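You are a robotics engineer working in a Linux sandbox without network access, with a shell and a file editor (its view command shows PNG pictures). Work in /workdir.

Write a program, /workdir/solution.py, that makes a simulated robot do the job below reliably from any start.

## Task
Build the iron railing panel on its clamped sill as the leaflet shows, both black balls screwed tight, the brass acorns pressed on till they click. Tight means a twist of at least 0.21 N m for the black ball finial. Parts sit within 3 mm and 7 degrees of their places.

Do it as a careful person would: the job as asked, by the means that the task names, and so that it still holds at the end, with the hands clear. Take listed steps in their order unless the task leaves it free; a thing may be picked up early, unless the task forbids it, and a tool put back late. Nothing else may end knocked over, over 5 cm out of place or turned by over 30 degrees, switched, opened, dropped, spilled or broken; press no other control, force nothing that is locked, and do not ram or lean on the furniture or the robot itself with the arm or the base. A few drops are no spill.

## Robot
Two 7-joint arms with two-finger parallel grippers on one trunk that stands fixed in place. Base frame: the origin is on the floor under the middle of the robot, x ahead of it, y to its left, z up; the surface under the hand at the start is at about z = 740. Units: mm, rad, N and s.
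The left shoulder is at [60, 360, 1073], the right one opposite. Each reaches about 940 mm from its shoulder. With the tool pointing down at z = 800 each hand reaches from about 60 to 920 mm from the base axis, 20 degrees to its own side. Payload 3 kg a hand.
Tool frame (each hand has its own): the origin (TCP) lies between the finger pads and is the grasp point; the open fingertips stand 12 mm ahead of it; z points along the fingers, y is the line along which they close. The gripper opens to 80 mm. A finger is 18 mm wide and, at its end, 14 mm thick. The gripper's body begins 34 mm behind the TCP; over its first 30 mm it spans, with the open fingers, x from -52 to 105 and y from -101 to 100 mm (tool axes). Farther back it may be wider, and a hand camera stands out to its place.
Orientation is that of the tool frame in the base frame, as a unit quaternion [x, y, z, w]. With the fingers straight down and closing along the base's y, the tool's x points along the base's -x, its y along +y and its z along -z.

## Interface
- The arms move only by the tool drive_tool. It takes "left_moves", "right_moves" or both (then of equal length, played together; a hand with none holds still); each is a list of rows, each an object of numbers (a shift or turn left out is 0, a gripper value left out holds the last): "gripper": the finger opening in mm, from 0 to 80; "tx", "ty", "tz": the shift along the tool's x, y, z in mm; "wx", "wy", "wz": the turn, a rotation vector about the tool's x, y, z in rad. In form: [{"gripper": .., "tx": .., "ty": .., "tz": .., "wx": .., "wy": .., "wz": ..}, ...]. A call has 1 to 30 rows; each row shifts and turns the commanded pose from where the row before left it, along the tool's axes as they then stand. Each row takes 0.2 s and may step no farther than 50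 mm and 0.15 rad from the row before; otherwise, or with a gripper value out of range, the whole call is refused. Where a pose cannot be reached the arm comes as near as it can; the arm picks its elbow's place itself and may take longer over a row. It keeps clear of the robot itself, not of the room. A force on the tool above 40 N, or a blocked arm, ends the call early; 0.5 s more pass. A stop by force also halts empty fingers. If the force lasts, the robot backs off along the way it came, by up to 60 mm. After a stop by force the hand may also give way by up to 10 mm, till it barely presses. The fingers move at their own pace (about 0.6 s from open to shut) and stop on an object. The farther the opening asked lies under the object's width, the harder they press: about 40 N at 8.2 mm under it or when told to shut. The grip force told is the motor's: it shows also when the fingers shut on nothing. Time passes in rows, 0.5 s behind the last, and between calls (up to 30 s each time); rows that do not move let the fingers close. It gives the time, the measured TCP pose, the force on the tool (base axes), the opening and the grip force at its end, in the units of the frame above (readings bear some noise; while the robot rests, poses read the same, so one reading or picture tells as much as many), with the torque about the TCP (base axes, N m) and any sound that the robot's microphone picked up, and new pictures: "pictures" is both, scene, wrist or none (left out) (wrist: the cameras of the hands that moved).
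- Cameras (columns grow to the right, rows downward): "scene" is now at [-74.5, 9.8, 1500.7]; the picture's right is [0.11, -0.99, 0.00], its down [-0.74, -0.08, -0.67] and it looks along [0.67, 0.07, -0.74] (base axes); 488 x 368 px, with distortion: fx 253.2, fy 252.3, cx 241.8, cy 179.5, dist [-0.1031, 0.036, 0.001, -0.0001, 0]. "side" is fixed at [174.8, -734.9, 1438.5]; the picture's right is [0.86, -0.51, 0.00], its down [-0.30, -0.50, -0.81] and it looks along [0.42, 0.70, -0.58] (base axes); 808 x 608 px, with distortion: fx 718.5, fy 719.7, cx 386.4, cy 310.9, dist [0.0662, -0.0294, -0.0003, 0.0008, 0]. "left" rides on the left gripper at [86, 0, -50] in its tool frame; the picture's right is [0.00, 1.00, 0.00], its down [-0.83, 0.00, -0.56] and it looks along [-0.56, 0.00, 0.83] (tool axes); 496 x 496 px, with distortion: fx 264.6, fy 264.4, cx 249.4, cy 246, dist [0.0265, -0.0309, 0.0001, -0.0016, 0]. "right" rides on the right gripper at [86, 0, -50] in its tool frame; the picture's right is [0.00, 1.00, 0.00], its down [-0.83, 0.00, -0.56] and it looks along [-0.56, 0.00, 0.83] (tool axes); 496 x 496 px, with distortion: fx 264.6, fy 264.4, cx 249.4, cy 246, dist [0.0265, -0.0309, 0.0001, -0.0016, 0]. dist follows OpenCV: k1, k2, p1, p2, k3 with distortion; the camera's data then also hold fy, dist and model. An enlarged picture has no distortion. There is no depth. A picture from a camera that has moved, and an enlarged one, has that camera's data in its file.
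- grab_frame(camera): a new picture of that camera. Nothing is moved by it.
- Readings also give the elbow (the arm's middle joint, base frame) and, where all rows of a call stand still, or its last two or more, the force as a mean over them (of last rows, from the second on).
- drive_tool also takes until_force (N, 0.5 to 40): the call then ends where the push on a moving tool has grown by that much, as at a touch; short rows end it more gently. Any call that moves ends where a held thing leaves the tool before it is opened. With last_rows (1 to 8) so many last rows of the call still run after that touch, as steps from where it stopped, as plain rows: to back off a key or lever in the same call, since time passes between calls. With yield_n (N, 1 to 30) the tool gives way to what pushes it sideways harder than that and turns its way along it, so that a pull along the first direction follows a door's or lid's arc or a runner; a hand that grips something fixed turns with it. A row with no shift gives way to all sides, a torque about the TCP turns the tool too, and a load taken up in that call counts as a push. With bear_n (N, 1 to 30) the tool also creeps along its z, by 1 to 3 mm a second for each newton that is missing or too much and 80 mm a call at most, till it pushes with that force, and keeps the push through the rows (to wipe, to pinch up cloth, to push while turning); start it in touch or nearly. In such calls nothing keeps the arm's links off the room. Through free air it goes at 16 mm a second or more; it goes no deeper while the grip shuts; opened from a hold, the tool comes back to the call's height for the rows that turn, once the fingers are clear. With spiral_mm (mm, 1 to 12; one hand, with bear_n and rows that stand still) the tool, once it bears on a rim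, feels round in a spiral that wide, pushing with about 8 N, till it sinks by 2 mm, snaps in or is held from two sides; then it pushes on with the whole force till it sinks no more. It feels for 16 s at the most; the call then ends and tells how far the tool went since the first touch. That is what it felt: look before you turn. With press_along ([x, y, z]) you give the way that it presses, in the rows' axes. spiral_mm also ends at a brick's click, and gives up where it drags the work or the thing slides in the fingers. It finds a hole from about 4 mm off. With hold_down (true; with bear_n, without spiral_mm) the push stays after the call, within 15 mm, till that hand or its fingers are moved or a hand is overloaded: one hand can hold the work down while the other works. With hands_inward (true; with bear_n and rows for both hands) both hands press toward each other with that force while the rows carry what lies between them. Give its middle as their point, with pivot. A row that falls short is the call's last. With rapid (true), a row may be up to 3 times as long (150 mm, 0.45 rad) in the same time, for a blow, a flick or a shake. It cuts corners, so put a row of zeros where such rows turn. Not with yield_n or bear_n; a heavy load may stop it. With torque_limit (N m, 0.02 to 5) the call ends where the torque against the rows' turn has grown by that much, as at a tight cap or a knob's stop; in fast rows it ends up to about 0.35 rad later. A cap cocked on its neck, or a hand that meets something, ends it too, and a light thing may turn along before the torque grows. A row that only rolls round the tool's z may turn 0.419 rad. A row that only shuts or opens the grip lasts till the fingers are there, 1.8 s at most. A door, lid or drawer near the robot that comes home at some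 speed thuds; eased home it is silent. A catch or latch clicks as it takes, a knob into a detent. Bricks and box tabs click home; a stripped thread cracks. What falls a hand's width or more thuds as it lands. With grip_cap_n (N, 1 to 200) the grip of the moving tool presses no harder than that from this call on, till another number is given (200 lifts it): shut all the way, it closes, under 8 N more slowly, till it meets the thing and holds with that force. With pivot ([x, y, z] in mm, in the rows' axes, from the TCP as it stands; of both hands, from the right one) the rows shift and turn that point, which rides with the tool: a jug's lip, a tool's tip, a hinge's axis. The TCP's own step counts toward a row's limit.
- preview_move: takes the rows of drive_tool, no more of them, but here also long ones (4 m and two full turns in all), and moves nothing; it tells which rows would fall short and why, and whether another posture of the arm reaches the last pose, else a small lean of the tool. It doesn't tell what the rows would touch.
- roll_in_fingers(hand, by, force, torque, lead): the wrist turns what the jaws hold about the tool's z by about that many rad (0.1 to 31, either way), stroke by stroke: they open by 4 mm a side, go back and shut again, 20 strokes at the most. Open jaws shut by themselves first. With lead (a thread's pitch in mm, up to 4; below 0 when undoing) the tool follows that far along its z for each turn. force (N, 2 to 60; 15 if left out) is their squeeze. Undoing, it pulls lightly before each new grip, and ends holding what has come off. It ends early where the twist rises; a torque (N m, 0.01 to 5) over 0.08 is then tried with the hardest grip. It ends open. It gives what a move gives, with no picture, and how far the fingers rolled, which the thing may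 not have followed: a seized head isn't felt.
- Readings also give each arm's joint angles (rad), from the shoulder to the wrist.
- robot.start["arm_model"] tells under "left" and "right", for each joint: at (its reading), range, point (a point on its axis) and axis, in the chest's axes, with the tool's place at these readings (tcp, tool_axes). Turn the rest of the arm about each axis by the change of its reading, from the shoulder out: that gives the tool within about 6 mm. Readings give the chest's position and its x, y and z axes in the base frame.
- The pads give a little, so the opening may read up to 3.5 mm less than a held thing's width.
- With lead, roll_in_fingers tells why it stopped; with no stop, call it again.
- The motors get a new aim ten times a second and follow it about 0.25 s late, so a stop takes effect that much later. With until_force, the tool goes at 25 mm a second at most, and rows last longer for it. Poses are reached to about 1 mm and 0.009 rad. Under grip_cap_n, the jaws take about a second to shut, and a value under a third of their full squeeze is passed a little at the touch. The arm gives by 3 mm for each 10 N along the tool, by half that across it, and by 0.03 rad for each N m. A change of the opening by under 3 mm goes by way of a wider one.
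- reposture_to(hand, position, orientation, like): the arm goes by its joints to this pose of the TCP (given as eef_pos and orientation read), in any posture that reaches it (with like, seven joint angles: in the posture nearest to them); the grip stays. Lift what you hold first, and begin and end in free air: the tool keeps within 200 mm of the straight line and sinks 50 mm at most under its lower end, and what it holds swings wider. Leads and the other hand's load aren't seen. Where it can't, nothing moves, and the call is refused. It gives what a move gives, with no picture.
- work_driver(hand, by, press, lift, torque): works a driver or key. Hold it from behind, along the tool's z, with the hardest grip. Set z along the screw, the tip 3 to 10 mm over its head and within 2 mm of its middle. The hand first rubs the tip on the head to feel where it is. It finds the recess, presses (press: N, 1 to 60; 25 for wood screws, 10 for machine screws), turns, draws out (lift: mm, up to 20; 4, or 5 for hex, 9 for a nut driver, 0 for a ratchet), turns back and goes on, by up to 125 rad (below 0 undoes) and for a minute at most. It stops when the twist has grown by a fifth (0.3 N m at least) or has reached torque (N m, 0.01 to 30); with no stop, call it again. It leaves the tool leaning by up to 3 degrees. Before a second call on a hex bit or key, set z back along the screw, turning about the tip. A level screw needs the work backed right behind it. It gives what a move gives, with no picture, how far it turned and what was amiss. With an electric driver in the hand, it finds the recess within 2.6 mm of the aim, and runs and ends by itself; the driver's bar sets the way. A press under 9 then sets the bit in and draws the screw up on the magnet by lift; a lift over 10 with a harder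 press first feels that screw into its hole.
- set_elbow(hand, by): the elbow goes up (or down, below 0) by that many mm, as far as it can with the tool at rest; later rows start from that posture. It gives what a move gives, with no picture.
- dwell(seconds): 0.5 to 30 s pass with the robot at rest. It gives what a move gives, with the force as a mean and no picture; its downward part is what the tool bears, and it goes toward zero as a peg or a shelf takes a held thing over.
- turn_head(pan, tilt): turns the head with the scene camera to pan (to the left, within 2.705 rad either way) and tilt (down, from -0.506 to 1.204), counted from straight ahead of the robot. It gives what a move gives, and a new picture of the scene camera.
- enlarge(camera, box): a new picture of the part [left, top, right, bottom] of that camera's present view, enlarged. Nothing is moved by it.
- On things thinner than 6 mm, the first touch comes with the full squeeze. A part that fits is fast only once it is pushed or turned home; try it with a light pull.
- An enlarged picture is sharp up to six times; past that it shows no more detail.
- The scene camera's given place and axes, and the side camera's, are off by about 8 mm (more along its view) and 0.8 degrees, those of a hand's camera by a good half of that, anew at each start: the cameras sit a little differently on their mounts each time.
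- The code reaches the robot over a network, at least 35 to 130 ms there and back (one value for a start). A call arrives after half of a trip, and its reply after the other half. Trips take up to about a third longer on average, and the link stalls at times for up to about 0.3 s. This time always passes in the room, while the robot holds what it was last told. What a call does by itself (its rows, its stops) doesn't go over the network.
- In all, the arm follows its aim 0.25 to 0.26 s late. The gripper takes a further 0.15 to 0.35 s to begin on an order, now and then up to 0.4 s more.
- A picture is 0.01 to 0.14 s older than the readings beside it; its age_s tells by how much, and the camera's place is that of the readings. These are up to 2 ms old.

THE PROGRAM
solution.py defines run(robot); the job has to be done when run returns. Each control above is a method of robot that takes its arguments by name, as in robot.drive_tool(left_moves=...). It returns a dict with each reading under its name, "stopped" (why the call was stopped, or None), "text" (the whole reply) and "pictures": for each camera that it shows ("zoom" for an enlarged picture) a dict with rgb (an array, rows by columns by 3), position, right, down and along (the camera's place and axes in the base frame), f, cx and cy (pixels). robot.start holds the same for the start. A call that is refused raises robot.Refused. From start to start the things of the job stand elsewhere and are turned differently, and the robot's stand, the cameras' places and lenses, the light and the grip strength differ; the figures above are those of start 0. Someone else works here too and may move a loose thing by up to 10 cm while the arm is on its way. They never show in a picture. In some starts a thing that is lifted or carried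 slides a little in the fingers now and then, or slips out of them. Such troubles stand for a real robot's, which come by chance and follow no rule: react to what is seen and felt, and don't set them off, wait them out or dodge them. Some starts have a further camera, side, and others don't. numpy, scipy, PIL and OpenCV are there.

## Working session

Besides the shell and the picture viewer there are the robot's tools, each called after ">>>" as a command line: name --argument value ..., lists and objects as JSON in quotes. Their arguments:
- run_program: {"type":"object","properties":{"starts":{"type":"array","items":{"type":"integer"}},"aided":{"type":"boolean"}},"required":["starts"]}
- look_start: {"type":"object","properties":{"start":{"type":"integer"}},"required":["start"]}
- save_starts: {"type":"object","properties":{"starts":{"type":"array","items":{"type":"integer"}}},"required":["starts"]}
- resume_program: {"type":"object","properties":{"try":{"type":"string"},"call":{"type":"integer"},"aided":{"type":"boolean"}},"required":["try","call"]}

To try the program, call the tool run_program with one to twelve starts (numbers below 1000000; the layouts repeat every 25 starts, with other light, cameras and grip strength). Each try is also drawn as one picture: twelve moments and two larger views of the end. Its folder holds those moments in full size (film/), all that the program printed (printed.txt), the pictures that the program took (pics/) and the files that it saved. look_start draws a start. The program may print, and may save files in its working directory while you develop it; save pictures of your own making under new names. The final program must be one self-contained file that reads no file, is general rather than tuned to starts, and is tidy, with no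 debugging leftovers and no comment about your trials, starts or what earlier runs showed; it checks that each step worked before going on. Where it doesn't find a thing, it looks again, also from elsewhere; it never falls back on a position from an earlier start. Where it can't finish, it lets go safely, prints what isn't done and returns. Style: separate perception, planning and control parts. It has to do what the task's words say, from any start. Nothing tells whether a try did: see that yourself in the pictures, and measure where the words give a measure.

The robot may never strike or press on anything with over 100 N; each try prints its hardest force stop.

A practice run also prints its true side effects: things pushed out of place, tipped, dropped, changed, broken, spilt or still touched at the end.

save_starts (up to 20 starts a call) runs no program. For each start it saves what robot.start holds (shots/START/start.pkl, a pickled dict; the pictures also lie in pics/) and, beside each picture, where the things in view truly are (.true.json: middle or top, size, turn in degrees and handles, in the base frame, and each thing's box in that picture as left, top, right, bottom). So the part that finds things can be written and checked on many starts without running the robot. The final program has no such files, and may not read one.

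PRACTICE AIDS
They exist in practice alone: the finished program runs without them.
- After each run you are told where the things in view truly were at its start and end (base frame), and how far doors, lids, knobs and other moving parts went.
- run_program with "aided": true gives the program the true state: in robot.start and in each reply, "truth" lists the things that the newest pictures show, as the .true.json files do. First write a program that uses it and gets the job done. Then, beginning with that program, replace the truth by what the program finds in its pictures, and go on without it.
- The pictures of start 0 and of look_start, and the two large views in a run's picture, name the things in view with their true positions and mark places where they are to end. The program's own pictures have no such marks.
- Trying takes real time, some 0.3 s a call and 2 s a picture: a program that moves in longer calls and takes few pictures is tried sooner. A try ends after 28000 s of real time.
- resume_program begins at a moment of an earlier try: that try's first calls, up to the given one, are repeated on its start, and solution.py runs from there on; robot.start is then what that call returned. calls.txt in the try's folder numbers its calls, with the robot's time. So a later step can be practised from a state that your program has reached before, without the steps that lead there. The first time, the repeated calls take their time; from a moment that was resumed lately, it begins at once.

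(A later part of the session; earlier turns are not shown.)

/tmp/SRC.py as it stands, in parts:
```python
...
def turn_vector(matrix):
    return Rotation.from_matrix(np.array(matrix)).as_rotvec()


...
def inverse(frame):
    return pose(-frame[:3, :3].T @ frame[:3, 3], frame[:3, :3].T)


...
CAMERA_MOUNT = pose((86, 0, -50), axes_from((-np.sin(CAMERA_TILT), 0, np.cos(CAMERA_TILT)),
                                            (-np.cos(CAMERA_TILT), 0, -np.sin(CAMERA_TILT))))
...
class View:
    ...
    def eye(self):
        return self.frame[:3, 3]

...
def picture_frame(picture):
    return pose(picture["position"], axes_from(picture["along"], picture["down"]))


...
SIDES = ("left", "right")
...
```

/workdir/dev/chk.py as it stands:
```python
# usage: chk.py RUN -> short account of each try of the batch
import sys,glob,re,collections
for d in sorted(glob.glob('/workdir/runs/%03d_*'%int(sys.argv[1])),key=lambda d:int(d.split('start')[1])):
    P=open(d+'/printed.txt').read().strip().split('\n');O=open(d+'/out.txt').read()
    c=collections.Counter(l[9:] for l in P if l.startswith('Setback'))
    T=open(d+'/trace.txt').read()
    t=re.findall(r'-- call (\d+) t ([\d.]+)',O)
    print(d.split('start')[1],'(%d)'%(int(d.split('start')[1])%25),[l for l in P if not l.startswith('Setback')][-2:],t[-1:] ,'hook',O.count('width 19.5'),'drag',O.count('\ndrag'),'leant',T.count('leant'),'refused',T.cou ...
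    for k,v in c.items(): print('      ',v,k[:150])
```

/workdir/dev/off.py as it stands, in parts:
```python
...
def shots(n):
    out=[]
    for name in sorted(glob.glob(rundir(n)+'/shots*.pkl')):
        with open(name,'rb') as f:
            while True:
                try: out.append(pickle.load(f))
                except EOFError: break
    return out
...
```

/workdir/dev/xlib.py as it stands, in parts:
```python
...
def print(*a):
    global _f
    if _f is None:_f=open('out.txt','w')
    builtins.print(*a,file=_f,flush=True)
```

```bash
cd /workdir/dev; cat > t64.py <<'EOF'
from off import *
for key in [(37,157),(37,161),(37,174),(37,172)]:
    S=shots(key)
    for side in SIDES:
        D=[d for d in S if d['name']==side]
        A=np.vstack([np.hstack([np.eye(3),d['tools'][side][:3,:3]]) for d in D])
        T=[picture_frame(d['picture'])@inverse(CAMERA_MOUNT) for d in D]
        y=np.concatenate([t[:3,3]-d['tools'][side][:3,3] for t,d in zip(T,D)])
        x=np.linalg.lstsq(A,y,rcond=None)[0]
        r=np.linalg.norm((A@x-y).reshape(-1,3),axis=1)
        w=np.array([turn_vector(t[:3,:3]@d['tools'][side][:3,:3].T)*1000 for t,d in zip(T,D)])
        print(key,side,len(D),x,np.percentile(r,[50,90,99,100]),w.mean(0),w.std(0))
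EOF
python3 t64.py; cat ../src/50_control.py ../src/55_mover.py
```

```text
(37, 157) left 155 [ 0.34 -0.06 -0.37  0.2  -0.1  -0.48] [0.26 0.42 0.56 0.58] [-0.75  0.51 -1.33] [0.78 0.83 0.79]
(37, 157) right 99 [-0.45 -1.23  0.35  0.21 -0.13 -0.4 ] [0.21 0.37 0.57 0.59] [-1.    0.57 -1.21] [0.8  0.76 0.86]
(37, 161) left 107 [-0.29  0.04 -0.37  0.16  0.03 -0.52] [0.26 0.39 0.52 0.55] [0.98 0.01 0.43] [0.76 0.75 0.88]
(37, 161) right 71 [ 0.16  1.07  0.28  0.19  0.06 -0.53] [0.27 0.39 0.52 0.54] [1.07 0.01 0.49] [0.79 0.74 0.74]
(37, 174) left 64 [ 0.07 -0.37 -0.32  0.26 -0.03 -0.52] [0.23 0.37 0.49 0.53] [-0.24 -0.61 -0.26] [0.74 0.77 0.79]
(37, 174) right 86 [-1.03  0.28  0.39  0.19 -0.01 -0.42] [0.22 0.4  0.47 0.49] [-0.16 -0.48 -0.44] [0.79 0.72 0.79]
(37, 172) left 61 [ 0.07 -0.29 -0.27  0.2   0.06 -0.41] [0.25 0.43 0.5  0.53] [ 0.81 -2.    0.74] [0.79 0.8  0.84]
(37, 172) right 91 [-1.04  0.53  0.5   0.17  0.06 -0.39] [0.25 0.38 0.46 0.48] [ 0.84 -2.    0.58] [0.68 0.78 0.84]
# ======================================================================
# Control: the robot's calls and one arm's moves
# ======================================================================

class Rig:
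    """The robot and its newest readings."""

    def __init__(self, robot):
        self.robot = robot
        self.readings = dict(robot.start)
        self.sounds = []
        chest = np.array(robot.start["chest axes"], float)
        chest = pose(robot.start["chest position"], axes_from(chest[2], chest[1]))
        self.arms = {side: Arm(self, side, Chain(robot.start["arm_model"][side], chest)) for side in SIDES}

    def call(self, control, **arguments):
        try:
            reply = getattr(self.robot, control)(**arguments)
        except self.robot.Refused as refusal:
            raise Balked(f"the robot refused {control}: {refusal}") from refusal
        self.readings.update(reply)
        self.sounds += [line for line in reply["text"].splitlines() if line.startswith("heard")]
        for arm in self.arms.values():
            arm.refresh()
        return reply


class Arm:
    """Moves one hand and keeps track of its commanded pose."""

    def __init__(self, rig, side, chain):
        self.rig, self.side = rig, side
        self.limb = Limb(chain, np.array(self.reading("joint angles")), self.tool)
        self.aim = self.seen_at = self.tool
        self.moved = False
        self.part = None
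        self.grasp = None
        self.held_gap = 0.0

    def reading(self, name):
        return self.rig.readings[f"{self.side}_{name}"]

    def refresh(self):
        self.limb.joints = np.array(self.reading("joint angles"))
        self.limb.tool, self.limb.opening = self.tool, self.gap

    @property
    def tool(self):
        return pose(self.reading("eef_pos"), Rotation.from_quat(self.reading("orientation")).as_matrix())

    @property
    def gap(self):
        return float(self.reading("finger_gap"))

    @property
    def force(self):
        return np.array(self.reading("wrist_force"), float)

    @property
    def torque(self):
        return np.array(self.reading("wrist_torque"), float)

    def drive(self, rows, **options):
        self.moved = True
        return self.rig.call("drive_tool", **{f"{self.side}_moves": rows}, **options)

    def glide(self, goal, step=30.0, turn=0.1, **options):
        """Goes straight to the goal in rows of `step` mm; returns why it was stopped, or None."""
        line = sampled_line([self.aim, goal], step, turn)
        for first in range(0, len(line) - 1, 30):
            piece = line[first:first + 31]
            rows = []
            for a, b in zip(piece, piece[1:]):
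                change = inverse(a) @ b
                values = np.r_[change[:3, 3], turn_vector(change[:3, :3])]
                rows.append(dict(zip(("tx", "ty", "tz", "wx", "wy", "wz"), map(float, values))))
            self.aim = piece[-1]
            reply = self.drive(rows, **options)
            if reply["stopped"]:
                self.aim = self.tool
                return reply["stopped"]
        return None

    def settle(self):
        """Lets the last move die away."""
        if self.moved:
            self.rig.call("dwell", seconds=0.5)
            for arm in self.rig.arms.values():
                arm.moved = False

    def check(self, stopped):
        """Raises if the held part has slipped, or if a free move was stopped."""
        if self.part is not None and abs(self.gap - self.held_gap) > 4:
            self.held_gap = self.gap
            raise Trouble(f"the {self.part.shape.name} has slipped in the {self.side} hand")
        if stopped:
            raise Trouble(f"the {self.side} arm was stopped: {stopped}")

    def swing(self, joints, tool=None):
        """Goes by the joints to a posture, in halves where the robot will not do it at once."""
        chain = self.limb.chain
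        goal = chain.tools(joints)[0] if tool is None else tool
        start = self.limb.joints
        if np.abs(joints - start).max() <= 1.6:
            try:
                reply = self.rig.call("reposture_to", hand=self.side, position=goal[:3, 3].tolist(),
                                      orientation=Rotation.from_matrix(goal[:3, :3]).as_quat().tolist(),
                                      like=[float(q) for q in joints])
            except Balked:
                if np.abs(joints - start).max() < 0.25:
                    raise
            else:
                self.moved = True
                self.aim = self.tool if reply["stopped"] else goal
                return reply["stopped"]
        return self.swing((start + joints) / 2) or self.swing(joints, tool)

    def set_fingers(self, opening, **options):
        return self.drive([{"gripper": float(opening)}], **options)

    def open_wide(self):
        if self.gap < 70:
            self.set_fingers(80)

    def note_load(self):
        """Tells the planner what hangs in the hand."""
        self.limb.load = (Boxes.spanning([]) if self.part is None
                          else self.part.shape.boxes.placed(inverse(self.grasp.hold)))

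    def lower(self, goal, force, beyond=3.0, step=4.0):
        """Goes down through the goal till it touches; returns how far over the goal it ended."""
        self.glide(shifted(goal, -EZ * beyond), step, until_force=force)
        self.check(None)
        return self.tool[2, 3] - goal[2, 3]

    def rise(self, height, step=12.0, **options):
        return self.glide(shifted(self.aim, EZ * height), step, **options)

    def rise_clear(self, plan):
        """Goes back up to the height at which the plan began."""
        self.check(self.rise(plan.tools[0][2, 3] - self.aim[2, 3]))

    def roll(self, by, torque):
        """Turns what stands between the fingers along its thread; returns how far, and why that ended early."""
        reply = self.rig.call("roll_in_fingers", hand=self.side, by=by, force=20.0, torque=torque,
                              lead=float(np.sign(by)) * THREAD_PITCH)
        self.aim, self.moved = self.tool, True
        return abs(float(reply["fingers rolled"])), reply["stopped"]

    def twist(self, angle):
        """Turns about the tool's z; returns the torque with which it then turns what it holds."""
        self.glide(self.aim @ turned(EZ * angle))
        return float(-self.torque @ self.tool[:3, 2])
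# ======================================================================
# Control: free moves of both arms
# ======================================================================

ARMS_APART = 38.0
NEAR_PARKING = ((330, 345, 1130), (390, 345, 1130), (330, 290, 1130))
FAR_PARKING = ((230, 560, 1160), (230, 480, 1160), (230, 400, 1200))


class Mover:
    """Plans and makes the arms' free moves among the things on the bench."""

    def __init__(self, rig):
        self.rig, self.arms = rig, rig.arms
        self.planner = Planner({side: arm.limb for side, arm in rig.arms.items()})
        self.bench = None
        self.unseen = Boxes.spanning([(300, 1500, -1500, 1500, 0, 1000), ROBOT_PLATE, HEAD_POLE])

    def surroundings(self, skip=()):
        return Boxes.joined([self.unseen] + ([self.bench.obstacles(skip)] if self.bench else []))

    def obstacles(self, side, skip=()):
        return Boxes.joined([self.surroundings(skip), self.planner.body(OTHER[side]).grown(8)])

    def crowded(self, side, plan):
        """Whether the other arm stands where the plan takes this one."""
        ahead = [plan.joints]
        for tool in plan.tools[1:]:
            ahead.append(self.arms[side].limb.chain.solve(tool, ahead[-1])[0][0])
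        return self.planner.room(side, np.array(ahead), self.planner.body(OTHER[side])).min() < ARMS_APART

    def try_go(self, side, plan):
        """Travels to the plan's first pose if there is a way, with the other arm sent aside where need be."""
        if not self.crowded(side, plan) and self.travel(side, plan, 0):
            return True
        for spots in (NEAR_PARKING, FAR_PARKING):
            self.park(OTHER[side], spots)
            if not self.crowded(side, plan) and self.travel(side, plan):
                return True
        return False

    def go(self, side, plan):
        if not self.try_go(side, plan):
            raise Trouble(f"no free way for the {side} arm")

    def travel(self, side, plan, patience=300):
        """Goes to the plan's first pose if there is a free way; a held part stays over the table if it can."""
        arm, obstacles, route = self.arms[side], self.obstacles(side), None
        if arm.part is not None:
            route = self.planner.route(side, plan.joints, obstacles, min(patience, 60), self.bench.inside)
        if arm.part is None or patience:
            route = route or self.planner.route(side, plan.joints, obstacles, patience)
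        try:
            for joints in route or ():
                start = arm.limb.joints
                stopped = arm.swing(joints, plan.tools[0] if joints is route[-1] else None)
                arm.check(None)
                if stopped:
                    arm.swing(start)
                    arm.check(stopped)
        except Balked:
            return False
        return route is not None

    def back_off(self, side):
        """Rises till the hand and its load are in free air, if they are not."""
        arm = self.arms[side]
        obstacles = self.obstacles(side)
        tools = np.array([shifted(arm.tool, EZ * height) for height in range(0, 200, 10)])
        hand = Boxes.joined([arm.limb.hand(), finger_boxes(80)])
        free = self.planner.hand_room(side, tools, obstacles, hand) > TRAVEL_ROOM
        if free.any() and not free[0]:
            arm.check(arm.rise(10.0 * free.argmax(), until_force=20.0))

    def park(self, side, spots=NEAR_PARKING):
        """Sends the arm to wait at one of the spots on its own side; tells whether it got there."""
        arm, outward = self.arms[side], 1 if side == "left" else -1
        places = np.array(spots, float) * (1, outward, 1)
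        if arm.part is not None:
            places = [self.bench.point(-110, outward * aside, 340) for aside in (330, 250)]
        if min(np.linalg.norm(arm.tool[:3, 3] - place) for place in places) < 20:
            return True
        options = [(abs(heading) + rank, [pose(place, tool_down(heading))], None)
                   for rank, place in enumerate(places) for heading in (0, 0.8, -0.8)]
        plan = self.planner.choose(side, options, self.obstacles(side))
        return plan is not None and self.travel(side, plan)
```

```bash
cd /workdir; cat src/75_hands.py
```

```text
# ======================================================================
# The job: taking, putting down and fitting a part
# ======================================================================

STUD_SHOWING, PIN_SHOWING = 11.0, 13.0
SNUG, TIGHT, AMPLY_TIGHT, LOOSENING = 0.15, 0.245, 0.3, 0.7
SHORTEST_RUN, EASING, LAST_TURN = 18.0, 0.9, 1.7


class Hands:
    """The hands' work on one part at a time."""

    def __init__(self, mover, lookout, transfers):
        self.mover, self.lookout, self.transfers = mover, lookout, transfers
        self.arms, self.bench = mover.arms, mover.bench

    def take(self, part, transfer):
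        """Grips the part and lifts it into free air."""
        arm, grasp = self.arms[transfer.side], transfer.grasp
        self.mover.go(arm.side, transfer.taking)
        if not self.lookout.still_there(part, arm.side):
            part.views = []
            raise Trouble(f"the {part.shape.name} is no longer where it was")
        part.views = []
        tool = part.frame @ grasp.hold
        height = transfer.taking.tools[0][2, 3] - tool[2, 3]
        arm.set_fingers(min(80.0, grasp.width + 2 * transfer.play))
        near = grasp.run_up(tool)
        arm.check(arm.glide(shifted(near, EZ * (height + tool[2, 3] - near[2, 3]))))
        short = arm.lower(near, 5.0, beyond=0.0, step=5.0)
        if grasp.hooked and short < 2.5:
            short = arm.lower(tool, 3.0, beyond=0.0, step=2.0)
        if short < 2.5:
            arm.set_fingers(0)
        log('grip', part.shape.name, arm.side, 'short %.1f gap %.1f of %.1f' % (short, arm.gap, grasp.width), arm.force, 'lean %.2f' % lean_of(tool))
        if short >= 2.5 or not grasp.holds_at(arm.gap):
            arm.set_fingers(min(80.0, grasp.width + 2 * transfer.play))
            arm.rise_clear(transfer.taking)
            part.failed.append(grasp.hold)
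            raise Trouble(f"the fingers did not close on the {part.shape.name} as they should")
        arm.part, arm.held_gap, part.state = part, arm.gap, "held"
        arm.grasp = Grasp(self.centred(inverse(part.frame) @ arm.tool, grasp.hold), grasp.width,
                          square=grasp.square, hooked=grasp.hooked)
        arm.note_load()
        part.failed.append(grasp.hold)
        arm.check(arm.rise(height))
        part.failed.pop()

    def drag(self, part, side, plan):
        """Draws a part that the fingers cannot get round toward open table, under their tips."""
        arm, shift = self.arms[side], plan.tools[2][:3, 3] - plan.tools[1][:3, 3]
        self.mover.go(side, plan)
        part.views = []
        part.trail.append(part.middle)
        arm.set_fingers(0)
        if abs(arm.lower(plan.tools[1], 3.0, beyond=6.0, step=3.0)) < 5.0:
            touch = arm.tool
            log('drag', part.shape.name, self.bench.local(part.middle), shift, arm.force, 'lean %.2f' % lean_of(touch))
            arm.glide(shifted(arm.aim, shift), 3.0, bear_n=9.0, until_force=22.0, press_along=(-touch[2, :3]).tolist())
            arm.aim = arm.tool
            log('  dragged', arm.force, arm.tool[:3, 3] - touch[:3, 3])
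            part.frame = self.bench.rested(part.shape, shifted(part.frame, arm.tool[:3, 3] - touch[:3, 3]))
        arm.rise_clear(plan)

    @staticmethod
    def centred(hold, planned):
        """The hold once the pads have drawn the part into the middle between them and turned it flat."""
        offset = inverse(planned) @ hold
        return nudged(planned, np.r_[offset[:3, 3] * (1, 0, 1), turn_vector(offset[:3, :3]) * (0, 1, 0)])

    def work_space(self, arm, plan):
        """The boxes that the arm needs on its way down."""
        low = arm.limb.chain.solve(plan.tools[-1], arm.limb.joints)[0][0]
        return self.mover.planner.body(arm.side, np.linspace(arm.limb.joints, low, 3), with_load=False)

    def line_up(self, arm, berths):
        """Brings the held part over a berth and measures it there; returns the plan and the berth."""
        for _ in range(3):
            landing = self.transfers.landing(arm.side, arm.part, arm.grasp, berths)
            if landing is None:
                break
            plan, berth = landing
            self.mover.go(arm.side, plan)
            before = arm.grasp.hold
            if not self.lookout.measure_held(arm, self.work_space(arm, plan)):
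                raise Trouble(f"the {arm.part.shape.name} could not be made out in the fingers")
            arm.note_load()
            distance, angle = apart(before, arm.grasp.hold)
            if distance < 2.5 and angle < 0.06:
                goal = berth.frame @ arm.grasp.hold
                arm.check(arm.glide(shifted(goal, EZ * (plan.tools[0][2, 3] - plan.tools[1][2, 3]))))
                return landing
        raise Trouble(f"the {arm.part.shape.name} cannot be put in as it is held")

    def let_go(self, arm, plan, frame):
        """Opens the fingers round the part, which is to stay in this pose, and rises into free air."""
        arm.set_fingers(min(80.0, arm.grasp.width + 2 * plan.tag))
        self.hand_over(arm, frame)
        arm.rise_clear(plan)

    @staticmethod
    def hand_over(arm, frame):
        """Notes that the part rests in this pose and no longer on the hand."""
        arm.part.frame, arm.part.state, arm.part.views = frame, "loose", []
        arm.part = None
        arm.note_load()

    def set_down(self, arm, berths):
        """Lays the held part on the table; tells whether the hand gets to one of the berths."""
        landing = self.transfers.landing(arm.side, arm.part, arm.grasp, berths)
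        if landing is None or not self.mover.try_go(arm.side, landing[0]):
            return False
        plan, berth = landing
        arm.lower(plan.tools[1], 3.0, beyond=4.0, step=3.0)
        log('set down', arm.part.shape.name, self.bench.local(berth.frame[:3, 3]), 'short %.1f' % (arm.tool[2, 3] - plan.tools[1][2, 3]))
        self.let_go(arm, plan, berth.frame)
        return True

    def insert(self, arm, berths):
        """Puts the held part's tenon into a hole; returns the berth."""
        for _ in range(3):
            plan, berth = self.line_up(arm, berths)
            goal = berth.frame @ arm.grasp.hold
            short = arm.lower(goal, 8.0, step=3.0)
            log('insert', arm.part.shape.name, self.bench.local(berth.frame[:3, 3]), 'short %.1f' % short, arm.force, 'lean %.2f' % lean_of(goal))
            if short <= 2.5:
                self.let_go(arm, plan, berth.frame)
                return berth
            arm.rise_clear(plan)
        raise Trouble(f"the {arm.part.shape.name} did not go into its hole")

    def lay_rail(self, arm, berths):
        """Lowers the rail over the pins and studs onto the shoulders; returns the berth."""
        for _ in range(3):
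            plan, berth = self.line_up(arm, berths)
            goal = berth.frame @ arm.grasp.hold
            log('rail before', arm.force, arm.torque)
            short = arm.lower(goal, 4.0, step=2.0)
            log('rail short %.1f' % short, arm.force, arm.torque, arm.tool[:3, 3] - goal[:3, 3])
            if short <= 2.5:
                self.let_go(arm, plan, berth.frame)
                return berth
            arm.rise_clear(plan)
        raise Trouble("the rail did not go over the pins")

    def reach_round(self, part, turn=0.0):
        """Brings an open hand down round a finial on the panel, with room to turn it; returns the arm and its plan."""
        grip = self.transfers.top_grip(part, turn)
        if grip is None:
            raise Trouble(f"no hand gets to the {part.shape.name} on the panel")
        arm, plan = self.arms[grip[0]], grip[1]
        self.mover.park(OTHER[arm.side])
        arm.set_fingers(FINIAL_WIDTH + 2 * PLAYS[-1])
        self.mover.go(arm.side, plan)
        if arm.lower(plan.tools[1], 5.0, beyond=0.0, step=5.0) > 2.5:
            arm.rise_clear(plan)
            raise Trouble(f"the fingers did not pass the {part.shape.name}")
        return arm, plan

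    def screw_on(self, arm, berths):
        """Sets the ball on its stud and runs it down to just short of snug; returns the berth."""
        ball = arm.part
        for _ in range(3):
            plan, berth = self.line_up(arm, berths)
            self.mover.park(OTHER[arm.side])
            goal = berth.frame @ arm.grasp.hold
            short = arm.lower(goal, 4.0, step=2.0)
            log('ball short %.1f' % short, arm.force, arm.torque, arm.tool[:3, 3] - goal[:3, 3])
            if short < STUD_SHOWING - 1.0:
                self.hand_over(arm, berth.frame)
                turn = self.run_down(arm, goal)
                if turn < SHORTEST_RUN:
                    arm.roll(-turn - np.pi, LOOSENING)
                    self.run_down(arm, goal)
                self.ease(arm, ball, plan)
                return berth
            arm.rise_clear(plan)
        raise Trouble("the ball did not go onto its stud")

    def screw_afresh(self, ball):
        """Brings a ball that is anywhere on its stud to just short of snug."""
        arm, plan = self.reach_round(ball)
        self.run_down(arm, plan.tools[1])
        self.ease(arm, ball, plan)

    def ease(self, arm, ball, plan):
        """Turns the ball back off the rail and leaves it."""
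        arm.roll(-EASING, LOOSENING)
        self.leave_ball(arm, ball, plan)

    @staticmethod
    def leave_ball(arm, ball, plan):
        """Notes that the ball's flats stand as the open fingers do, and rises."""
        ball.frame = pose(ball.frame[:3, 3], rotation(EZ * heading_of(arm.tool)))
        arm.rise_clear(plan)

    @staticmethod
    def run_down(arm, goal):
        """Rolls the ball down its thread till it is snug; returns the angle."""
        total = 0.0
        for _ in range(6):
            turn, stopped = arm.roll(31.0, SNUG)
            total += turn
            log('  rolled', arm.tool[:3, 3] - goal[:3, 3], stopped, turn, turn_vector(goal[:3, :3].T @ arm.tool[:3, :3]))
            if stopped:
                return total
            spin = turn_vector(goal[:3, :3].T @ arm.tool[:3, :3])[2]
            arm.check(arm.glide(goal @ turned(EZ * spin), 2.0))
            opening = arm.gap
            arm.set_fingers(0)
            there = abs(arm.gap - FINIAL_WIDTH) < 4
            arm.set_fingers(opening)
            if not there:
                raise Trouble("the ball is no longer on its stud")
        raise Trouble("the ball does not run down its thread")

    def square_up(self, post):
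        """Pinches the post's flat faces, which turns it square in its hole; tells whether a hand got to it."""
        grip = self.transfers.side_grip(post)
        if grip is None:
            return False
        arm, plan = self.arms[grip[0]], grip[1]
        opening = POST_WIDTH + 2 * PLAYS[-1]
        arm.set_fingers(opening)
        if not self.mover.try_go(arm.side, plan):
            return False
        reached = arm.glide(plan.tools[1], 5.0, until_force=6.0) is None
        if reached:
            arm.set_fingers(0)
            log('  squared', arm.side, arm.gap, arm.force, arm.torque, 'lean %.2f' % lean_of(arm.tool))
            arm.set_fingers(opening)
        arm.check(arm.glide(plan.tools[0], 12.0))
        return reached

    def tighten(self, ball, post):
        """Screws a ball that is just short of snug tight, with its post square in the hole.

        The post goes round with the ball as far as its tenon lets it, and is clamped once the
        ball is snug. So it is squared first, and pressed down on the sill through the last turn."""
        turn = self.lookout.turn_of(post)
        turn = -TENON_PLAY if turn is None else turn
        if abs(turn) > 0.03 and self.square_up(post):
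            ball.frame = ball.frame @ turned(-EZ * turn)
        arm, plan = self.reach_round(ball, LAST_TURN)
        opening = arm.gap
        arm.set_fingers(0)
        tight = abs(arm.gap - FINIAL_WIDTH) < 4 and self.twist_tight(arm)
        arm.set_fingers(opening)
        self.leave_ball(arm, ball, plan)
        if not tight:
            raise Trouble("the ball did not come tight")

    @staticmethod
    def twist_tight(arm):
        """Turns the gripped ball snug under a push, then on by small steps; tells whether the wrist feels it tight.

        A weak grip rides over the ball's corners, so then the highest twist that lasted is what counts."""
        grip = arm.aim
        idle = np.mean([arm.twist(0.0) for _ in range(5)])
        arm.rise(-4.0, 2.0)
        log('  pushing', arm.force, arm.gap, idle)
        arm.glide(arm.aim @ turned(EZ * (LAST_TURN - 0.4)), turn=0.045, torque_limit=SNUG)
        log('  snug', arm.force, arm.torque, apart(grip, arm.tool))
        arm.rise(grip[2, 3] - arm.aim[2, 3], 2.0)
        twists = [0.0]
        while np.mean(twists[-3:]) < AMPLY_TIGHT and len(twists) < 38:
            twists.append(arm.twist(0.02) - idle)
        log('  twists', arm.force, np.array(twists))
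        return np.mean(twists[-3:]) >= AMPLY_TIGHT or np.convolve(twists, np.ones(4) / 4, "valid").max() >= TIGHT

    def press_on(self, arm, berths):
        """Presses the acorn onto its pin till it clicks; returns the berth."""
        for _ in range(3):
            plan, berth = self.line_up(arm, berths)
            goal = berth.frame @ arm.grasp.hold
            arm.rig.sounds.clear()
            short = arm.lower(goal, 6.0, step=2.0)
            log('acorn short %.1f' % short, arm.force, arm.torque, arm.tool[:3, 3] - goal[:3, 3], arm.rig.sounds)
            if short < PIN_SHOWING - 4 and self.clicks(arm, goal):
                self.let_go(arm, plan, berth.frame)
                return berth
            arm.rise_clear(plan)
        raise Trouble("the acorn did not click onto its pin")

    def press_home(self, acorn):
        """Presses down an acorn that stands on its pin."""
        arm, plan = self.reach_round(acorn)
        opening = arm.gap
        arm.rig.sounds.clear()
        arm.set_fingers(0)
        home = abs(arm.gap - FINIAL_WIDTH) < 4 and self.clicks(arm, plan.tools[1])
        arm.set_fingers(opening)
        arm.rise_clear(plan)
        if not home:
            raise Trouble("the acorn did not click onto its pin")

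    def clicks(self, arm, goal):
        """Presses the acorn in the fingers down; tells whether it was heard to click, or else holds."""
        arm.lower(goal, 20.0, beyond=10.0, step=1.0)
        log('  pressed short %.1f' % (arm.tool[2, 3] - goal[2, 3]), arm.force, arm.rig.sounds)
        return any("snap" in sound or "click" in sound for sound in arm.rig.sounds) or self.holds_fast(arm, goal)

    @staticmethod
    def holds_fast(arm, goal):
        """Whether the held part stays in its seat under a light pull."""
        arm.glide(goal, 2.0)
        fast = arm.glide(shifted(goal, EZ * 6), 1.0, until_force=4.0) is not None
        if fast:
            arm.lower(goal, 10.0, step=1.0)
        return fast
```

```bash
cd /workdir; grep -n "rail" runs/037_start161/out.txt | head -60; echo; grep -n -i "stop\|force" runs/037_start174/trace.txt | grep -v "until_force\|roll_in" | head; grep -n "stopped" runs/037_start174/trace.txt | grep -v "grown\|twist" | cut -c1-300 | head
```

```text
11:  found? rail [-96.83   7.08   3.52] 0.40 0.96
24:inspect rail [25, 26, 27] 0.91 0.93 [-96.85   6.68   4.  ] (0.37076945144321977, 0.00019934762010958334)
25:transfer rail [-96.85   6.68   4.  ] -> table [ 10. 500.   4.] left width 25 cost 4.71 leans 0.00 0.00
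26:still there rail 28 0.25 0.89 4.1
27:TROUBLE the rail is no longer where it was 95 
29:inspect rail [29, 30, 31] 0.90 0.94 [-97.03   6.78   4.  ] (0.20419357832369395, 0.0005502118083608545)
30:transfer rail [-97.03   6.78   4.  ] -> table [ 10. 500.   4.] left width 25 cost 4.85 leans 0.00 0.00
31:still there rail 32 0.25 0.88 3.4
32:TROUBLE the rail is no longer where it was 108 
34:inspect rail [33, 34, 35] 0.91 0.95 [-96.75   6.81   4.  ] (0.287703001825377, 0.00029898533952114534)
35:transfer rail [-96.75   6.81   4.  ] -> table [ 10. 500.   4.] left width 25 cost 5.54 leans 0.00 0.00
36:still there rail 36 0.24 0.89 3.9
37:TROUBLE the rail is no longer where it was 121 
39:inspect rail [37, 38, 39] 0.91 0.95 [-96.83   6.72   4.  ] (0.11571899341148113, 0.0007965647089488169)
40:transfer rail [-96.83   6.72   4.  ] -> table [ 10. 500.   4.] left width 25 cost 4.73 leans 0.00 0.00
41:still there rail 40 0.25 0.89 3.2
42:TROUBLE the rail is no longer where it was 134 
44:inspect rail [41, 42, 43] 0.91 0.94 [-96.88   6.83   4.  ] (0.11686452988623452, 3.850193406732917e-05)
45:transfer rail [-96.88   6.83   4.  ] -> table [ 10. 500.   4.] left width 25 cost 4.72 leans 0.00 0.00
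46:still there rail 44 0.25 0.89 2.8
47:grip rail left short 0.1 gap 24.9 of 25.0 [-0.7  0.2  0.3] lean 0.00
48:set down rail [ 10. 500.   4.] short -0.1
49:inspect rail [45, 46, 47] 0.86 0.95 [ 10.31 500.38   4.  ] (0.4912598600533285, 0.0011682961509278797)
144:transfer rail [ 10.31 500.38   4.  ] -> seat [  0.    0.  167.8] left width 25 cost 0.83 leans 0.00 0.00
145:still there rail 131 0.21 0.93 0.7
146:grip rail left short -0.2 gap 24.7 of 25.0 [ 0.7 -0.6  0.7] lean 0.00
147:held rail [132, 133] 0.35 0.91 slide [0.25 0.31 0.73] turn [ 0.01 -6.61 -2.59]
148:rail before [-0.7  0.6 -4.4] [0.   0.   0.02]
149:rail short -0.4 [-0.5 -0.5 -2.6] [-0.04  0.   -0.02] [ 0.3  -0.25 -0.42]
150:seated? rail [134, 135] 0.42 0.99 [-0.07 -0.17 -1.02] lean 0.002
221:review [177, 178] [('scroll', '0.46 0.99'), ('scroll', '0.59 0.97'), ('scroll', '0.57 0.98'), ('scroll', '0.52 0.96'), ('bar', '0.18 0.75'), ('bar', '0.13 0.96'), ('bar', '0.12 0.91'), ('post', '0.43 1.00'), ('post', '0.44 1.00'), ('rail', '0.40 1.00'), ('ball', '0.33 1.00'), ('ball', '0.31 0.88'), ('acorn', '0.95 0.94'), ('acorn', '1.00 0.96'), ('acorn', '1.00 0.94')]

210:210 441/1.8 308.9 drive_tool {'right_moves': [{'gripper': 0.0}]} ['stops so far: 1, the hardest at 40 N', [379.1, -425.6, 755.3], [0.5, 0.4, -0.7], 51.3, 34.4]
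211:211 443/1.5 310.5 drive_tool {'right_moves': 5} ['stops so far: 1, the hardest at 40 N', [379.1, -424.1, 803.2], [-0.1, 0.3, -0.3], 51.3, 34.7]
212:212 445/2.5 312.2 reposture_to {'hand': 'right'} ['stops so far: 1, the hardest at 40 N', [378.4, -424.3, 944.1], [-0.5, -0.1, -0.2], 51.3, 34.9]
213:213 448/2.5 314.0 reposture_to {'hand': 'right'} ['stops so far: 1, the hardest at 40 N', [462.5, -371.0, 965.3], [0.0, 0.1, -1.5], 51.3, 34.8]
214:214 451/2.9 315.9 reposture_to {'hand': 'right'} ['stops so far: 1, the hardest at 40 N', [522.0, -270.7, 965.8], [-0.3, 0.4, -1.0], 51.3, 35.2]
215:215 453/2.7 317.8 reposture_to {'hand': 'right'} ['stops so far: 1, the hardest at 40 N', [540.7, -151.5, 956.0], [0.7, -0.6, -1.8], 51.3, 34.9]
216:216 456/2.3 319.6 reposture_to {'hand': 'right'} ['stops so far: 1, the hardest at 40 N', [522.4, -42.7, 944.7], [0.2, 0.3, -0.6], 51.3, 34.8]
217:217 457/1.2 320.5 reposture_to {'hand': 'right'} ['stops so far: 1, the hardest at 40 N', [522.5, -42.5, 884.0], [1.2, -0.5, -0.5], 51.3, 34.9]
218:218 458/1.3 321.6 dwell {'seconds': 0.5} ['stops so far: 1, the hardest at 40 N']
220:220 462/2.8 323.8 reposture_to {'hand': 'left'} ['stops so far: 1, the hardest at 40 N', [457.7, 56.5, 999.1], [-0.1, -0.2, -0.3], 79.6, 0.1]
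209:209 439/1.9 307.3 drive_tool {'right_moves': 10, 'until_force': 5.0} ['stops so far: 1, the hardest at 40 N', 'stopped in row 10 (right hand): the force on the tool passed its limit at 40 N (the readings are from after the stop); the commanded pose is now the measured one', [379.1, -425.6, 755.3
224:224 474/7.6 330.9 drive_tool {'right_moves': 21, 'until_force': 8.0} ['stops so far: 1, the hardest at 40 N', "stopped in row 21 (right hand): the force on the tool changed by as much as was asked; the commanded pose now lies on the row's line, as far along as the tool got", [522.0, -43.1, 825.0
268:268 547/5.9 398.0 drive_tool {'right_moves': 17, 'until_force': 8.0} ['stops so far: 1, the hardest at 40 N', "stopped in row 17 (right hand): the force on the tool changed by as much as was asked; the commanded pose now lies on the row's line, as far along as the tool got", [506.6, 32.7, 824.0]
301:301 621/2.4 466.3 drive_tool {'right_moves': 8, 'until_force': 3.0} ['stops so far: 1, the hardest at 40 N', "stopped in row 8 (right hand): the force on the tool changed by as much as was asked; the commanded pose now lies on the row's line, as far along as the tool got", [700.3, -455.2, 762.6]
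540:540 986/8.9 837.4 drive_tool {'right_moves': 26, 'until_force': 4.0} ['stops so far: 1, the hardest at 40 N', "stopped in row 26 (right hand): the force on the tool changed by as much as was asked; the commanded pose now lies on the row's line, as far along as the tool got", [514.9, -79.3, 911.4
577:577 1038/5.9 892.6 drive_tool {'left_moves': 26, 'until_force': 4.0} ['stops so far: 1, the hardest at 40 N', "stopped in row 23 (left hand): the force on the tool changed by as much as was asked; the commanded pose now lies on the row's line, as far along as the tool got", [513.9, -229.6, 945.0
615:615 1253/6.1 1117.7 drive_tool {'right_moves': 29, 'torque_limit': 0.15} ['stops so far: 1, the hardest at 40 N', 'stopped in row 19 (right hand): the torque grew by the amount asked; the commanded pose is now the measured one', [515.2, -229.5, 936.8], [0.9, 0.6, 0.6], 28.4, 34.7]
676:676 1313/3.3 1199.2 drive_tool {'left_moves': 26, 'until_force': 4.0} ['stops so far: 1, the hardest at 40 N', "stopped in row 22 (left hand): the force on the tool changed by as much as was asked; the commanded pose now lies on the row's line, as far along as the tool got", [516.3, 69.0, 945.7]
715:715 1481/5.6 1420.6 drive_tool {'left_moves': 29, 'torque_limit': 0.15} ['stops so far: 1, the hardest at 40 N', 'stopped in row 17 (left hand): the torque grew by the amount asked; the commanded pose is now the measured one', [515.5, 69.5, 937.2], [-0.4, 0.0, 0.6], 28.3, 35.3]
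778:778 1545/1.1 1513.3 drive_tool {'left_moves': 2, 'until_force': 6.0} ['heard: snap', 'stops so far: 1, the hardest at 40 N', "stopped in row 2 (left hand): the force on the tool changed by as much as was asked; the commanded pose now lies on the row's line, as far along as the tool got", [514.0,
```

```bash
cd /workdir; python3 dev/chk.py 37; sed -n '/battens/,$p' runs/037_start157/out.txt | cut -c1-190 | grep -n "" | sed -n 40,190p
```

```text
151 (1) ['The panel is built.'] [('976', '1909.4')] hook 1 drag 0 leant 0 refused 0 thud 0 Traceback 0
154 (4) ['The panel is built.'] [('881', '1744.0')] hook 0 drag 0 leant 0 refused 0 thud 0 Traceback 0
155 (5) ['Not done: 3 x scroll, 3 x bar, 2 x post, 1 x rail, 2 x ball, 3 x acorn not fitted.'] [('547', '945.8')] hook 0 drag 0 leant 0 refused 4 thud 0 Traceback 0
       1 the hand cameras could not be set true on the sill's holes.
       11 the scroll is no longer where it was.
157 (7) ['The panel is built.'] [('1544', '3255.8')] hook 0 drag 21 leant 0 refused 0 thud 1 Traceback 0
       1 the bar has slipped in the left hand.
       4 the bar did not go into its hole.
       1 the rail does not sit in its place.
161 (11) ['The panel is built.'] [('969', '1832.7')] hook 0 drag 0 leant 0 refused 0 thud 0 Traceback 0
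       4 the rail is no longer where it was.
163 (13) ['The panel is built.'] [('1058', '2002.0')] hook 4 drag 1 leant 0 refused 0 thud 1 Traceback 0
       1 the scroll has slipped in the right hand.
       1 the rail has slipped in the right hand.
164 (14) ['The panel is built.'] [('1094', '2215.3')] hook 1 drag 5 leant 0 refused 3 thud 2 Traceback 0
       1 the scroll has slipped in the left hand.
       1 the scroll cannot be put in as it is held.
       1 the rail has slipped in the right hand.
166 (16) ['The panel is built.'] [('1120', '2211.3')] hook 0 drag 3 leant 0 refused 0 thud 2 Traceback 0
       2 the scroll has slipped in the left hand.
       1 the post has slipped in the left hand.
       1 the left arm was stopped: stopped (left hand): the held thing left the tool; the commanded pose is now the measured one.
       1 the next post had to be searched for.
       1 the acorn has slipped in the right hand.
       1 the acorn has slipped in the left hand.
168 (18) ['The panel is built.'] [('922', '1791.3')] hook 0 drag 0 leant 0 refused 3 thud 0 Traceback 0
       1 the rail has slipped in the left hand.
       1 the ball is no longer where it was.
171 (21) ['The panel is built.'] [('925', '1795.0')] hook 1 drag 0 leant 0 refused 0 thud 0 Traceback 0
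172 (22) ['The panel is built.'] [('904', '1710.2')] hook 0 drag 0 leant 0 refused 0 thud 0 Traceback 0
174 (24) ['The panel is built.'] [('862', '1651.0')] hook 0 drag 0 leant 0 refused 8 thud 0 Traceback 0
40:insert scroll [  0.  112.5  28.8] short 0.4 [ 0.2 -0.8  5.2] lean 1.32
41:seated? scroll [54, 55] 0.68 0.99 [-0.29 -0.11 -0.06] lean 0.008
42:-- call 257 t 397.5 real 512 cpu 39
43:-- call 257 t 397.5 real 516 cpu 43
44:inspect bar [56, 57] 1.00 0.96 [ 39.68 275.25  94.49] (0.5899676213134658, 0.0)
45:transfer bar [ 39.68 275.25  94.49] -> seat [ 0.   0.  28.8] left width 14 cost 0.48 leans 0.00 0.00
46:still there bar 58 1.00 0.98 0.3
47:grip bar left short -1.0 gap 14.1 of 14.0 [0.3 0.  0. ] lean 0.00
48:TROUBLE the bar has slipped in the left hand 279 
49:-- call 279 t 434.8 real 549 cpu 44
50:  perch bar [   0.  -150.    28.8] 0.38 0.00
51:  perch bar [  0.  -75.   28.8] 0.50 0.00
52:  perch bar [ 0.   0.  28.8] 0.21 0.00
53:  perch bar [ 0.  75.  28.8] 0.14 0.00
54:  found? bar [100.94  98.14   5.36] 0.62 0.67
55:  found? bar [99.84 98.28  8.2 ] 0.61 0.66
56:-- call 286 t 445.4 real 561 cpu 46
57:inspect bar [61, 62] 1.00 0.81 [100.03  98.3    8.34] (0.6664591920776719, 0.12071354784715735)
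58:inspect bar [63, 64] 0.91 0.92 [ 39.48 335.25  94.47] (0.43964795598189366, 0.0)
59:transfer bar [ 39.48 335.25  94.47] -> seat [ 0.   0.  28.8] left width 14 cost 0.48 leans 0.00 0.00
60:still there bar 65 0.81 0.96 0.1
61:grip bar left short -0.1 gap 14.1 of 14.0 [0.3 0.3 0.2] lean 0.00
62:held bar [66, 67] 0.28 0.78 slide [ 1.02 -0.15 -0.38] turn [  -8.52 -377.85    1.53]
63:held bar [68] 0.34 0.87 slide [-5.25  0.2   2.95] turn [  3.96 128.06   0.45]
64:held bar [69] 0.35 0.93 slide [ 0.78  0.01 -0.56] turn [-0.05 34.3  -0.16]
65:insert bar [  0.  -75.   28.8] short 80.2 [ 1.  -0.1 -1.9] lean 0.21
66:held bar [70] 0.33 0.92 slide [ 0.28  0.01 -0.21] turn [ 0.44 18.42  0.02]
67:insert bar [ 0.   0.  28.8] short 86.4 [-0.5  0.  -1.6] lean 0.20
68:held bar [71] 0.32 0.91 slide [ 0.5  -0.03 -0.26] turn [0.37 5.51 0.05]
69:insert bar [  0.  -75.   28.8] short 87.5 [ 0.5  0.2 -2.6] lean 0.19
70:TROUBLE the bar did not go into its hole 346 
71:-- call 346 t 541.5 real 670 cpu 50
72:held bar [72] 0.52 1.00 slide [ 3.01 -0.02 -2.32] turn [  1.88 185.29   0.38]
73:held bar [73] 0.51 1.00 slide [-0.1  -0.01  0.03] turn [0.42 0.88 0.  ]
74:insert bar [ 39.29 275.26  28.  ] short -0.2 [-1.8  0.9  4.3] lean 0.00
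75:-- call 356 t 559.3 real 692 cpu 51
76:inspect bar [74, 75] 0.80 0.88 [ 38.91 274.53  94.39] (1.029358538773855, 0.0)
77:transfer bar [ 38.91 274.53  94.39] -> seat [ 0.   0.  28.8] left width 14 cost 0.51 leans 0.00 0.00
78:still there bar 76 1.00 0.93 0.2
79:grip bar left short -0.7 gap 13.8 of 14.0 [ 0.3 -0.1  0.4] lean 0.00
80:held bar [77, 78] 0.36 0.77 slide [0.19 0.24 0.97] turn [-3.97  5.34  0.  ]
81:insert bar [  0.  -75.   28.8] short -1.4 [1.4 0.6 0.7] lean 0.01
82:seated? bar [79, 80] 0.38 0.94 [-0.19 -0.27 -0.4 ] lean 0.003
83:-- call 391 t 619.0 real 746 cpu 53
84:inspect bar [81, 82] 0.91 0.96 [ 39.21 395.32  94.41] (0.16126576717009497, 0.0)
85:transfer bar [ 39.21 395.32  94.41] -> seat [ 0.   0.  28.8] left width 14 cost 0.32 leans 0.00 0.00
86:still there bar 83 1.00 0.92 0.4
87:grip bar left short 0.4 gap 13.9 of 14.0 [-0.2 -0.6  0.1] lean 0.00
88:held bar [84, 85] 0.37 0.82 slide [ 0.97 -0.17  0.72] turn [-1.58  4.12  0.  ]
89:insert bar [ 0.   0.  28.8] short 20.9 [ 0.3 -0.8 -1.3] lean 0.01
90:held bar [86, 87] 0.29 0.84 slide [4.05 0.25 0.02] turn [ -0.73 -54.07   0.13]
91:held bar [88, 89] 0.26 0.87 slide [-1.43  0.11  0.04] turn [-5.48 14.73 -0.36]
92:insert bar [ 0.   0.  28.8] short -0.9 [ 2.  -0.3  3.2] lean 0.03
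93:seated? bar [90, 91] 0.36 0.95 [-0.98  0.55 -0.74] lean 0.009
94:-- call 445 t 707.6 real 842 cpu 57
95:drag bar [100.03  98.3    8.34] [ 1.09 49.99  0.  ] [ 0.8 -0.4 -1. ] lean 0.00
96:  dragged [ 0.  -3.8  8.3] [ 2.5 46.7  0.1]
97:-- call 453 t 742.6 real 869 cpu 60
98:inspect bar [92, 93] 1.00 0.81 [102.51 144.81   8.29] (0.4014527555149032, 0.01941805617987371)
99:drag bar [102.51 144.81   8.29] [12.88 21.43  0.  ] [-1.3 -0.5 -0.3] lean 0.00
100:  dragged [-3.5 -3.9 10.6] [13.6 18.7  0.1]
101:-- call 470 t 787.5 real 900 cpu 63
102:inspect bar [94, 95] 1.00 0.81 [114.92 163.36   8.45] (1.095787450474662, 0.04195034873724972)
103:drag bar [114.92 163.36   8.45] [  2.24 119.98   0.  ] [-0.2  0.6 -0.1] lean 0.00
104:  dragged [ 1.9 -2.6  8.3] [  1.8 117.7  -0.3]
105:-- call 487 t 837.5 real 936 cpu 67
106:inspect bar [96, 97] 0.93 0.83 [116.29 280.95   9.22] (2.1380608247489916, 0.15604010714287614)
107:drag bar [116.29 280.95   9.22] [24.11  6.62  0.  ] [ 0.5 -0.4 -0.4] lean 0.00
108:  dragged [-3.1  0.6  8.8] [24.2  5.9  0. ]
109:-- call 503 t 879.9 real 969 cpu 70
110:inspect bar [98, 99, 100] 0.96 0.84 [138.6  286.07   8.39] (1.6200308149762925, 0.16491207489323498)
111:drag bar [138.6  286.07   8.39] [-25.     0.18   0.  ] [-0.1  0.2  0. ] lean 0.00
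112:  dragged [ 0.9 -1.4  7.6] [-23.   -1.4   0.1]
113:-- call 526 t 932.9 real 1007 cpu 73
114:inspect bar [101, 102, 103] 0.97 0.77 [121.27 287.61   8.26] (6.3402116737923775, 0.5450537132149424)
115:drag bar [121.27 287.61   8.26] [ -6.62 -24.11   0.  ] [-0.4 -1.1  0.6] lean 0.00
116:  dragged [-1.1  4.   9.5] [ -4.3 -22.5  -0.1]
117:-- call 547 t 983.9 real 1043 cpu 77
118:inspect bar [104, 105, 106] 0.98 0.79 [117.53 265.38   8.34] (0.7859777862006837, 0.01839135192755347)
119:drag bar [117.53 265.38   8.34] [ -0.46 -50.     0.  ] [ 0.  -0.8 -0.2] lean 0.00
120:  dragged [-2.8  1.   9.2] [  0.9 -50.3   0. ]
121:-- call 568 t 1036.3 real 1083 cpu 81
122:inspect bar [107, 108, 109] 0.97 0.76 [118.48 215.48   7.81] (0.9414024301364551, 0.27000222736285384)
123:transfer bar [118.48 215.48   7.81] -> socket [ -19.24 -291.74   28.  ] left width 16 cost 8.50 leans 0.00 1.57
124:still there bar 110 0.96 0.59 0.1
125:grip bar left short 0.1 gap 16.9 of 16.0 [-1.   0.7  0.6] lean 0.00
126:held bar [111, 112] 0.75 0.82 slide [-0.53  0.57  0.1 ] turn [ 0.   11.74 -6.53]
127:insert bar [ 39.26 335.26  28.  ] short 21.4 [ 0.8 -1.3 -0.4] lean 1.56
128:held bar [113, 114] 0.74 0.77 slide [-0.02  0.14  0.4 ] turn [-0.04 -4.14 -1.54]
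129:insert bar [ 39.26 335.26  28.  ] short 21.5 [-0.3 -0.8  0.7] lean 1.56
130:held bar [115, 116] 0.75 0.78 slide [ 0.3  -0.2  -1.21] turn [ -0.09 -15.08   2.61]
131:insert bar [ 39.26 335.26  28.  ] short 19.1 [-0.5  0.4 -0.4] lean 1.58
132:TROUBLE the bar did not go into its hole 631 
133:-- call 631 t 1152.4 real 1194 cpu 87
134:held bar [117, 118] 0.74 0.76 slide [-0.1   0.21  1.15] turn [ 0.   -6.15 -5.01]
135:insert bar [ 39.26 335.26  28.  ] short 21.6 [ 0.6  0.4 -0.1] lean 1.59
136:held bar [119, 120] 0.73 0.78 slide [ 0.16 -0.27 -1.16] turn [ -0.19 -11.35   5.16]
137:insert bar [ 39.26 335.26  28.  ] short 19.0 [-0.8 -2.6 -0.1] lean 1.60
138:held bar [121, 122] 0.73 0.73 slide [ 0.22 -0.3   0.83] turn [ 0.96 -8.37  4.09]
139:insert bar [ 39.26 335.26  28.  ] short 19.2 [-0.4  0.1  0.2] lean 1.60
140:TROUBLE the bar did not go into its hole 670 
141:-- call 670 t 1231.1 real 1259 cpu 92
142:held bar [123, 124] 0.75 0.78 slide [-0.32  0.3   1.31] turn [ 0.15  6.86 -4.39]
143:insert bar [ 39.26 335.26  28.  ] short 21.5 [-0.2 -1.  -1. ] lean 1.60
144:held bar [125, 126] 0.79 0.77 slide [ 0.09  0.32 -1.37] turn [ 0.13  7.71 -3.29]
145:insert bar [ 39.26 335.26  28.  ] short 21.6 [ 0.1  0.1 -0.4] lean 1.59
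146:held bar [127, 128] 0.75 0.76 slide [-0.26  0.07 -0.47] turn [ 0.01 -0.88 -0.89]
147:insert bar [ 39.26 335.26  28.  ] short 21.1 [-0.1  0.1 -1.7] lean 1.59
148:TROUBLE the bar did not go into its hole 710 
149:-- call 710 t 1314.3 real 1334 cpu 96
150:set down bar [302.  425.    7.8] short 1.7
151:-- call 718 t 1332.9 real 1348 cpu 97
152:inspect bar [129, 130, 131] 1.00 0.85 [234.87 424.25   8.46] (1.508210395788666, 0.2767129948050017)
153:drag bar [234.87 424.25   8.46] [-83.79  85.9    0.  ] [0.  0.  0.9] lean 0.00
154:  dragged [ 1.9 -3.1  7.9] [-82.7  82.7   0.4]
155:-- call 740 t 1391.7 real 1389 cpu 102
156:inspect bar [132, 133, 134] 1.00 0.85 [153.44 504.4    8.48] (2.7476281061509367, 0.011696819550960408)
157:drag bar [153.44 504.4    8.48] [-17.47  17.88   0.  ] [-0.6  0.1 -0.2] lean 0.00
158:  dragged [ 2.2 -1.1  8.7] [-15.5  16.7  -0.2]
159:-- call 761 t 1443.6 real 1419 cpu 108
160:inspect bar [135, 136, 137] 0.99 0.86 [137.73 520.61   8.5 ] (0.33654825424122436, 0.002502940671740416)
161:drag bar [137.73 520.61   8.5 ] [-17.51  17.84   0.  ] [-0.2  0.   0. ] lean 0.00
162:  dragged [ 3.5 -1.7  7.1] [-14.5  17.2   0.2]
163:-- call 782 t 1495.7 real 1447 cpu 113
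164:inspect bar [138, 139] 1.00 0.81 [123.12 536.18   8.41] (1.7247091321070376, 0.006346917343980639)
165:drag bar [123.12 536.18   8.41] [-50.     0.56   0.  ] [ 1.  -0.2  0. ] lean 0.00
166:  dragged [ 2.4 -1.1  8.5] [-47.7  -0.6   0. ]
167:-- call 798 t 1541.3 real 1471 cpu 118
168:inspect bar [140, 141, 142] 1.00 0.83 [ 75.86 536.05   8.57] (0.8027150977343712, 0.007884810342958556)
169:drag bar [ 75.86 536.05   8.57] [-25.     0.25   0.  ] [-0.5  0.5  0.1] lean 0.00
170:  dragged [2.8 0.5 9.4] [-22.9   0.7  -0.1]
171:-- call 819 t 1593.1 real 1497 cpu 123
172:inspect bar [143, 144, 145] 0.99 0.85 [ 52.36 536.4    8.38] (0.6629676618412831, 0.012807318839086472)
173:drag bar [ 52.36 536.4    8.38] [-25.     0.25   0.  ] [-0.1  0.1  0.8] lean 0.00
174:  dragged [ 4.  -0.5  9.1] [-22.8  -0.3  -0.3]
175:-- call 840 t 1645.8 real 1526 cpu 129
176:inspect bar [146, 147, 148] 0.99 0.85 [ 29.21 536.14   8.45] (0.4319358844558471, 0.00407285840241949)
177:drag bar [ 29.21 536.14   8.45] [-25.     0.19   0.  ] [-0.6 -0.2  0.6] lean 0.00
178:  dragged [ 3.7 -0.9  9.3] [-20.9   0.8  -0.3]
179:-- call 861 t 1698.3 real 1555 cpu 134
180:inspect bar [149, 150] 1.00 0.97 [ 12.23 536.51   8.59] (3.939806832976027, 0.03895249262847203)
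181:drag bar [ 12.23 536.51   8.59] [-50.     0.26   0.  ] [-0.5 -0.1  0.1] lean 0.00
182:  dragged [-1.6  0.   9.8] [-47.7   0.6  -0.3]
183:-- call 877 t 1745.6 real 1580 cpu 139
184:inspect bar [151, 152] 1.00 0.95 [-28.4  537.21   8.56] (7.095594051777268, 0.009053115321986053)
185:drag bar [-28.4  537.21   8.56] [-25.   0.   0.] [ 0.6 -0.6  0. ] lean 0.00
186:  dragged [ 3.8 -0.2  8.1] [-22.3   0.    0. ]
187:-- call 893 t 1791.0 real 1609 cpu 143
188:inspect bar [153, 154] 1.00 0.90 [-46.32 537.6    8.48] (4.411323917635052, 0.025409775398273805)
189:drag bar [-46.32 537.6    8.48] [-50.    -0.06   0.  ] [-0.1  1.1 -0.4] lean 0.00
190:  dragged [3.2 0.  8.9] [-46.6   0.1  -0.1]
```

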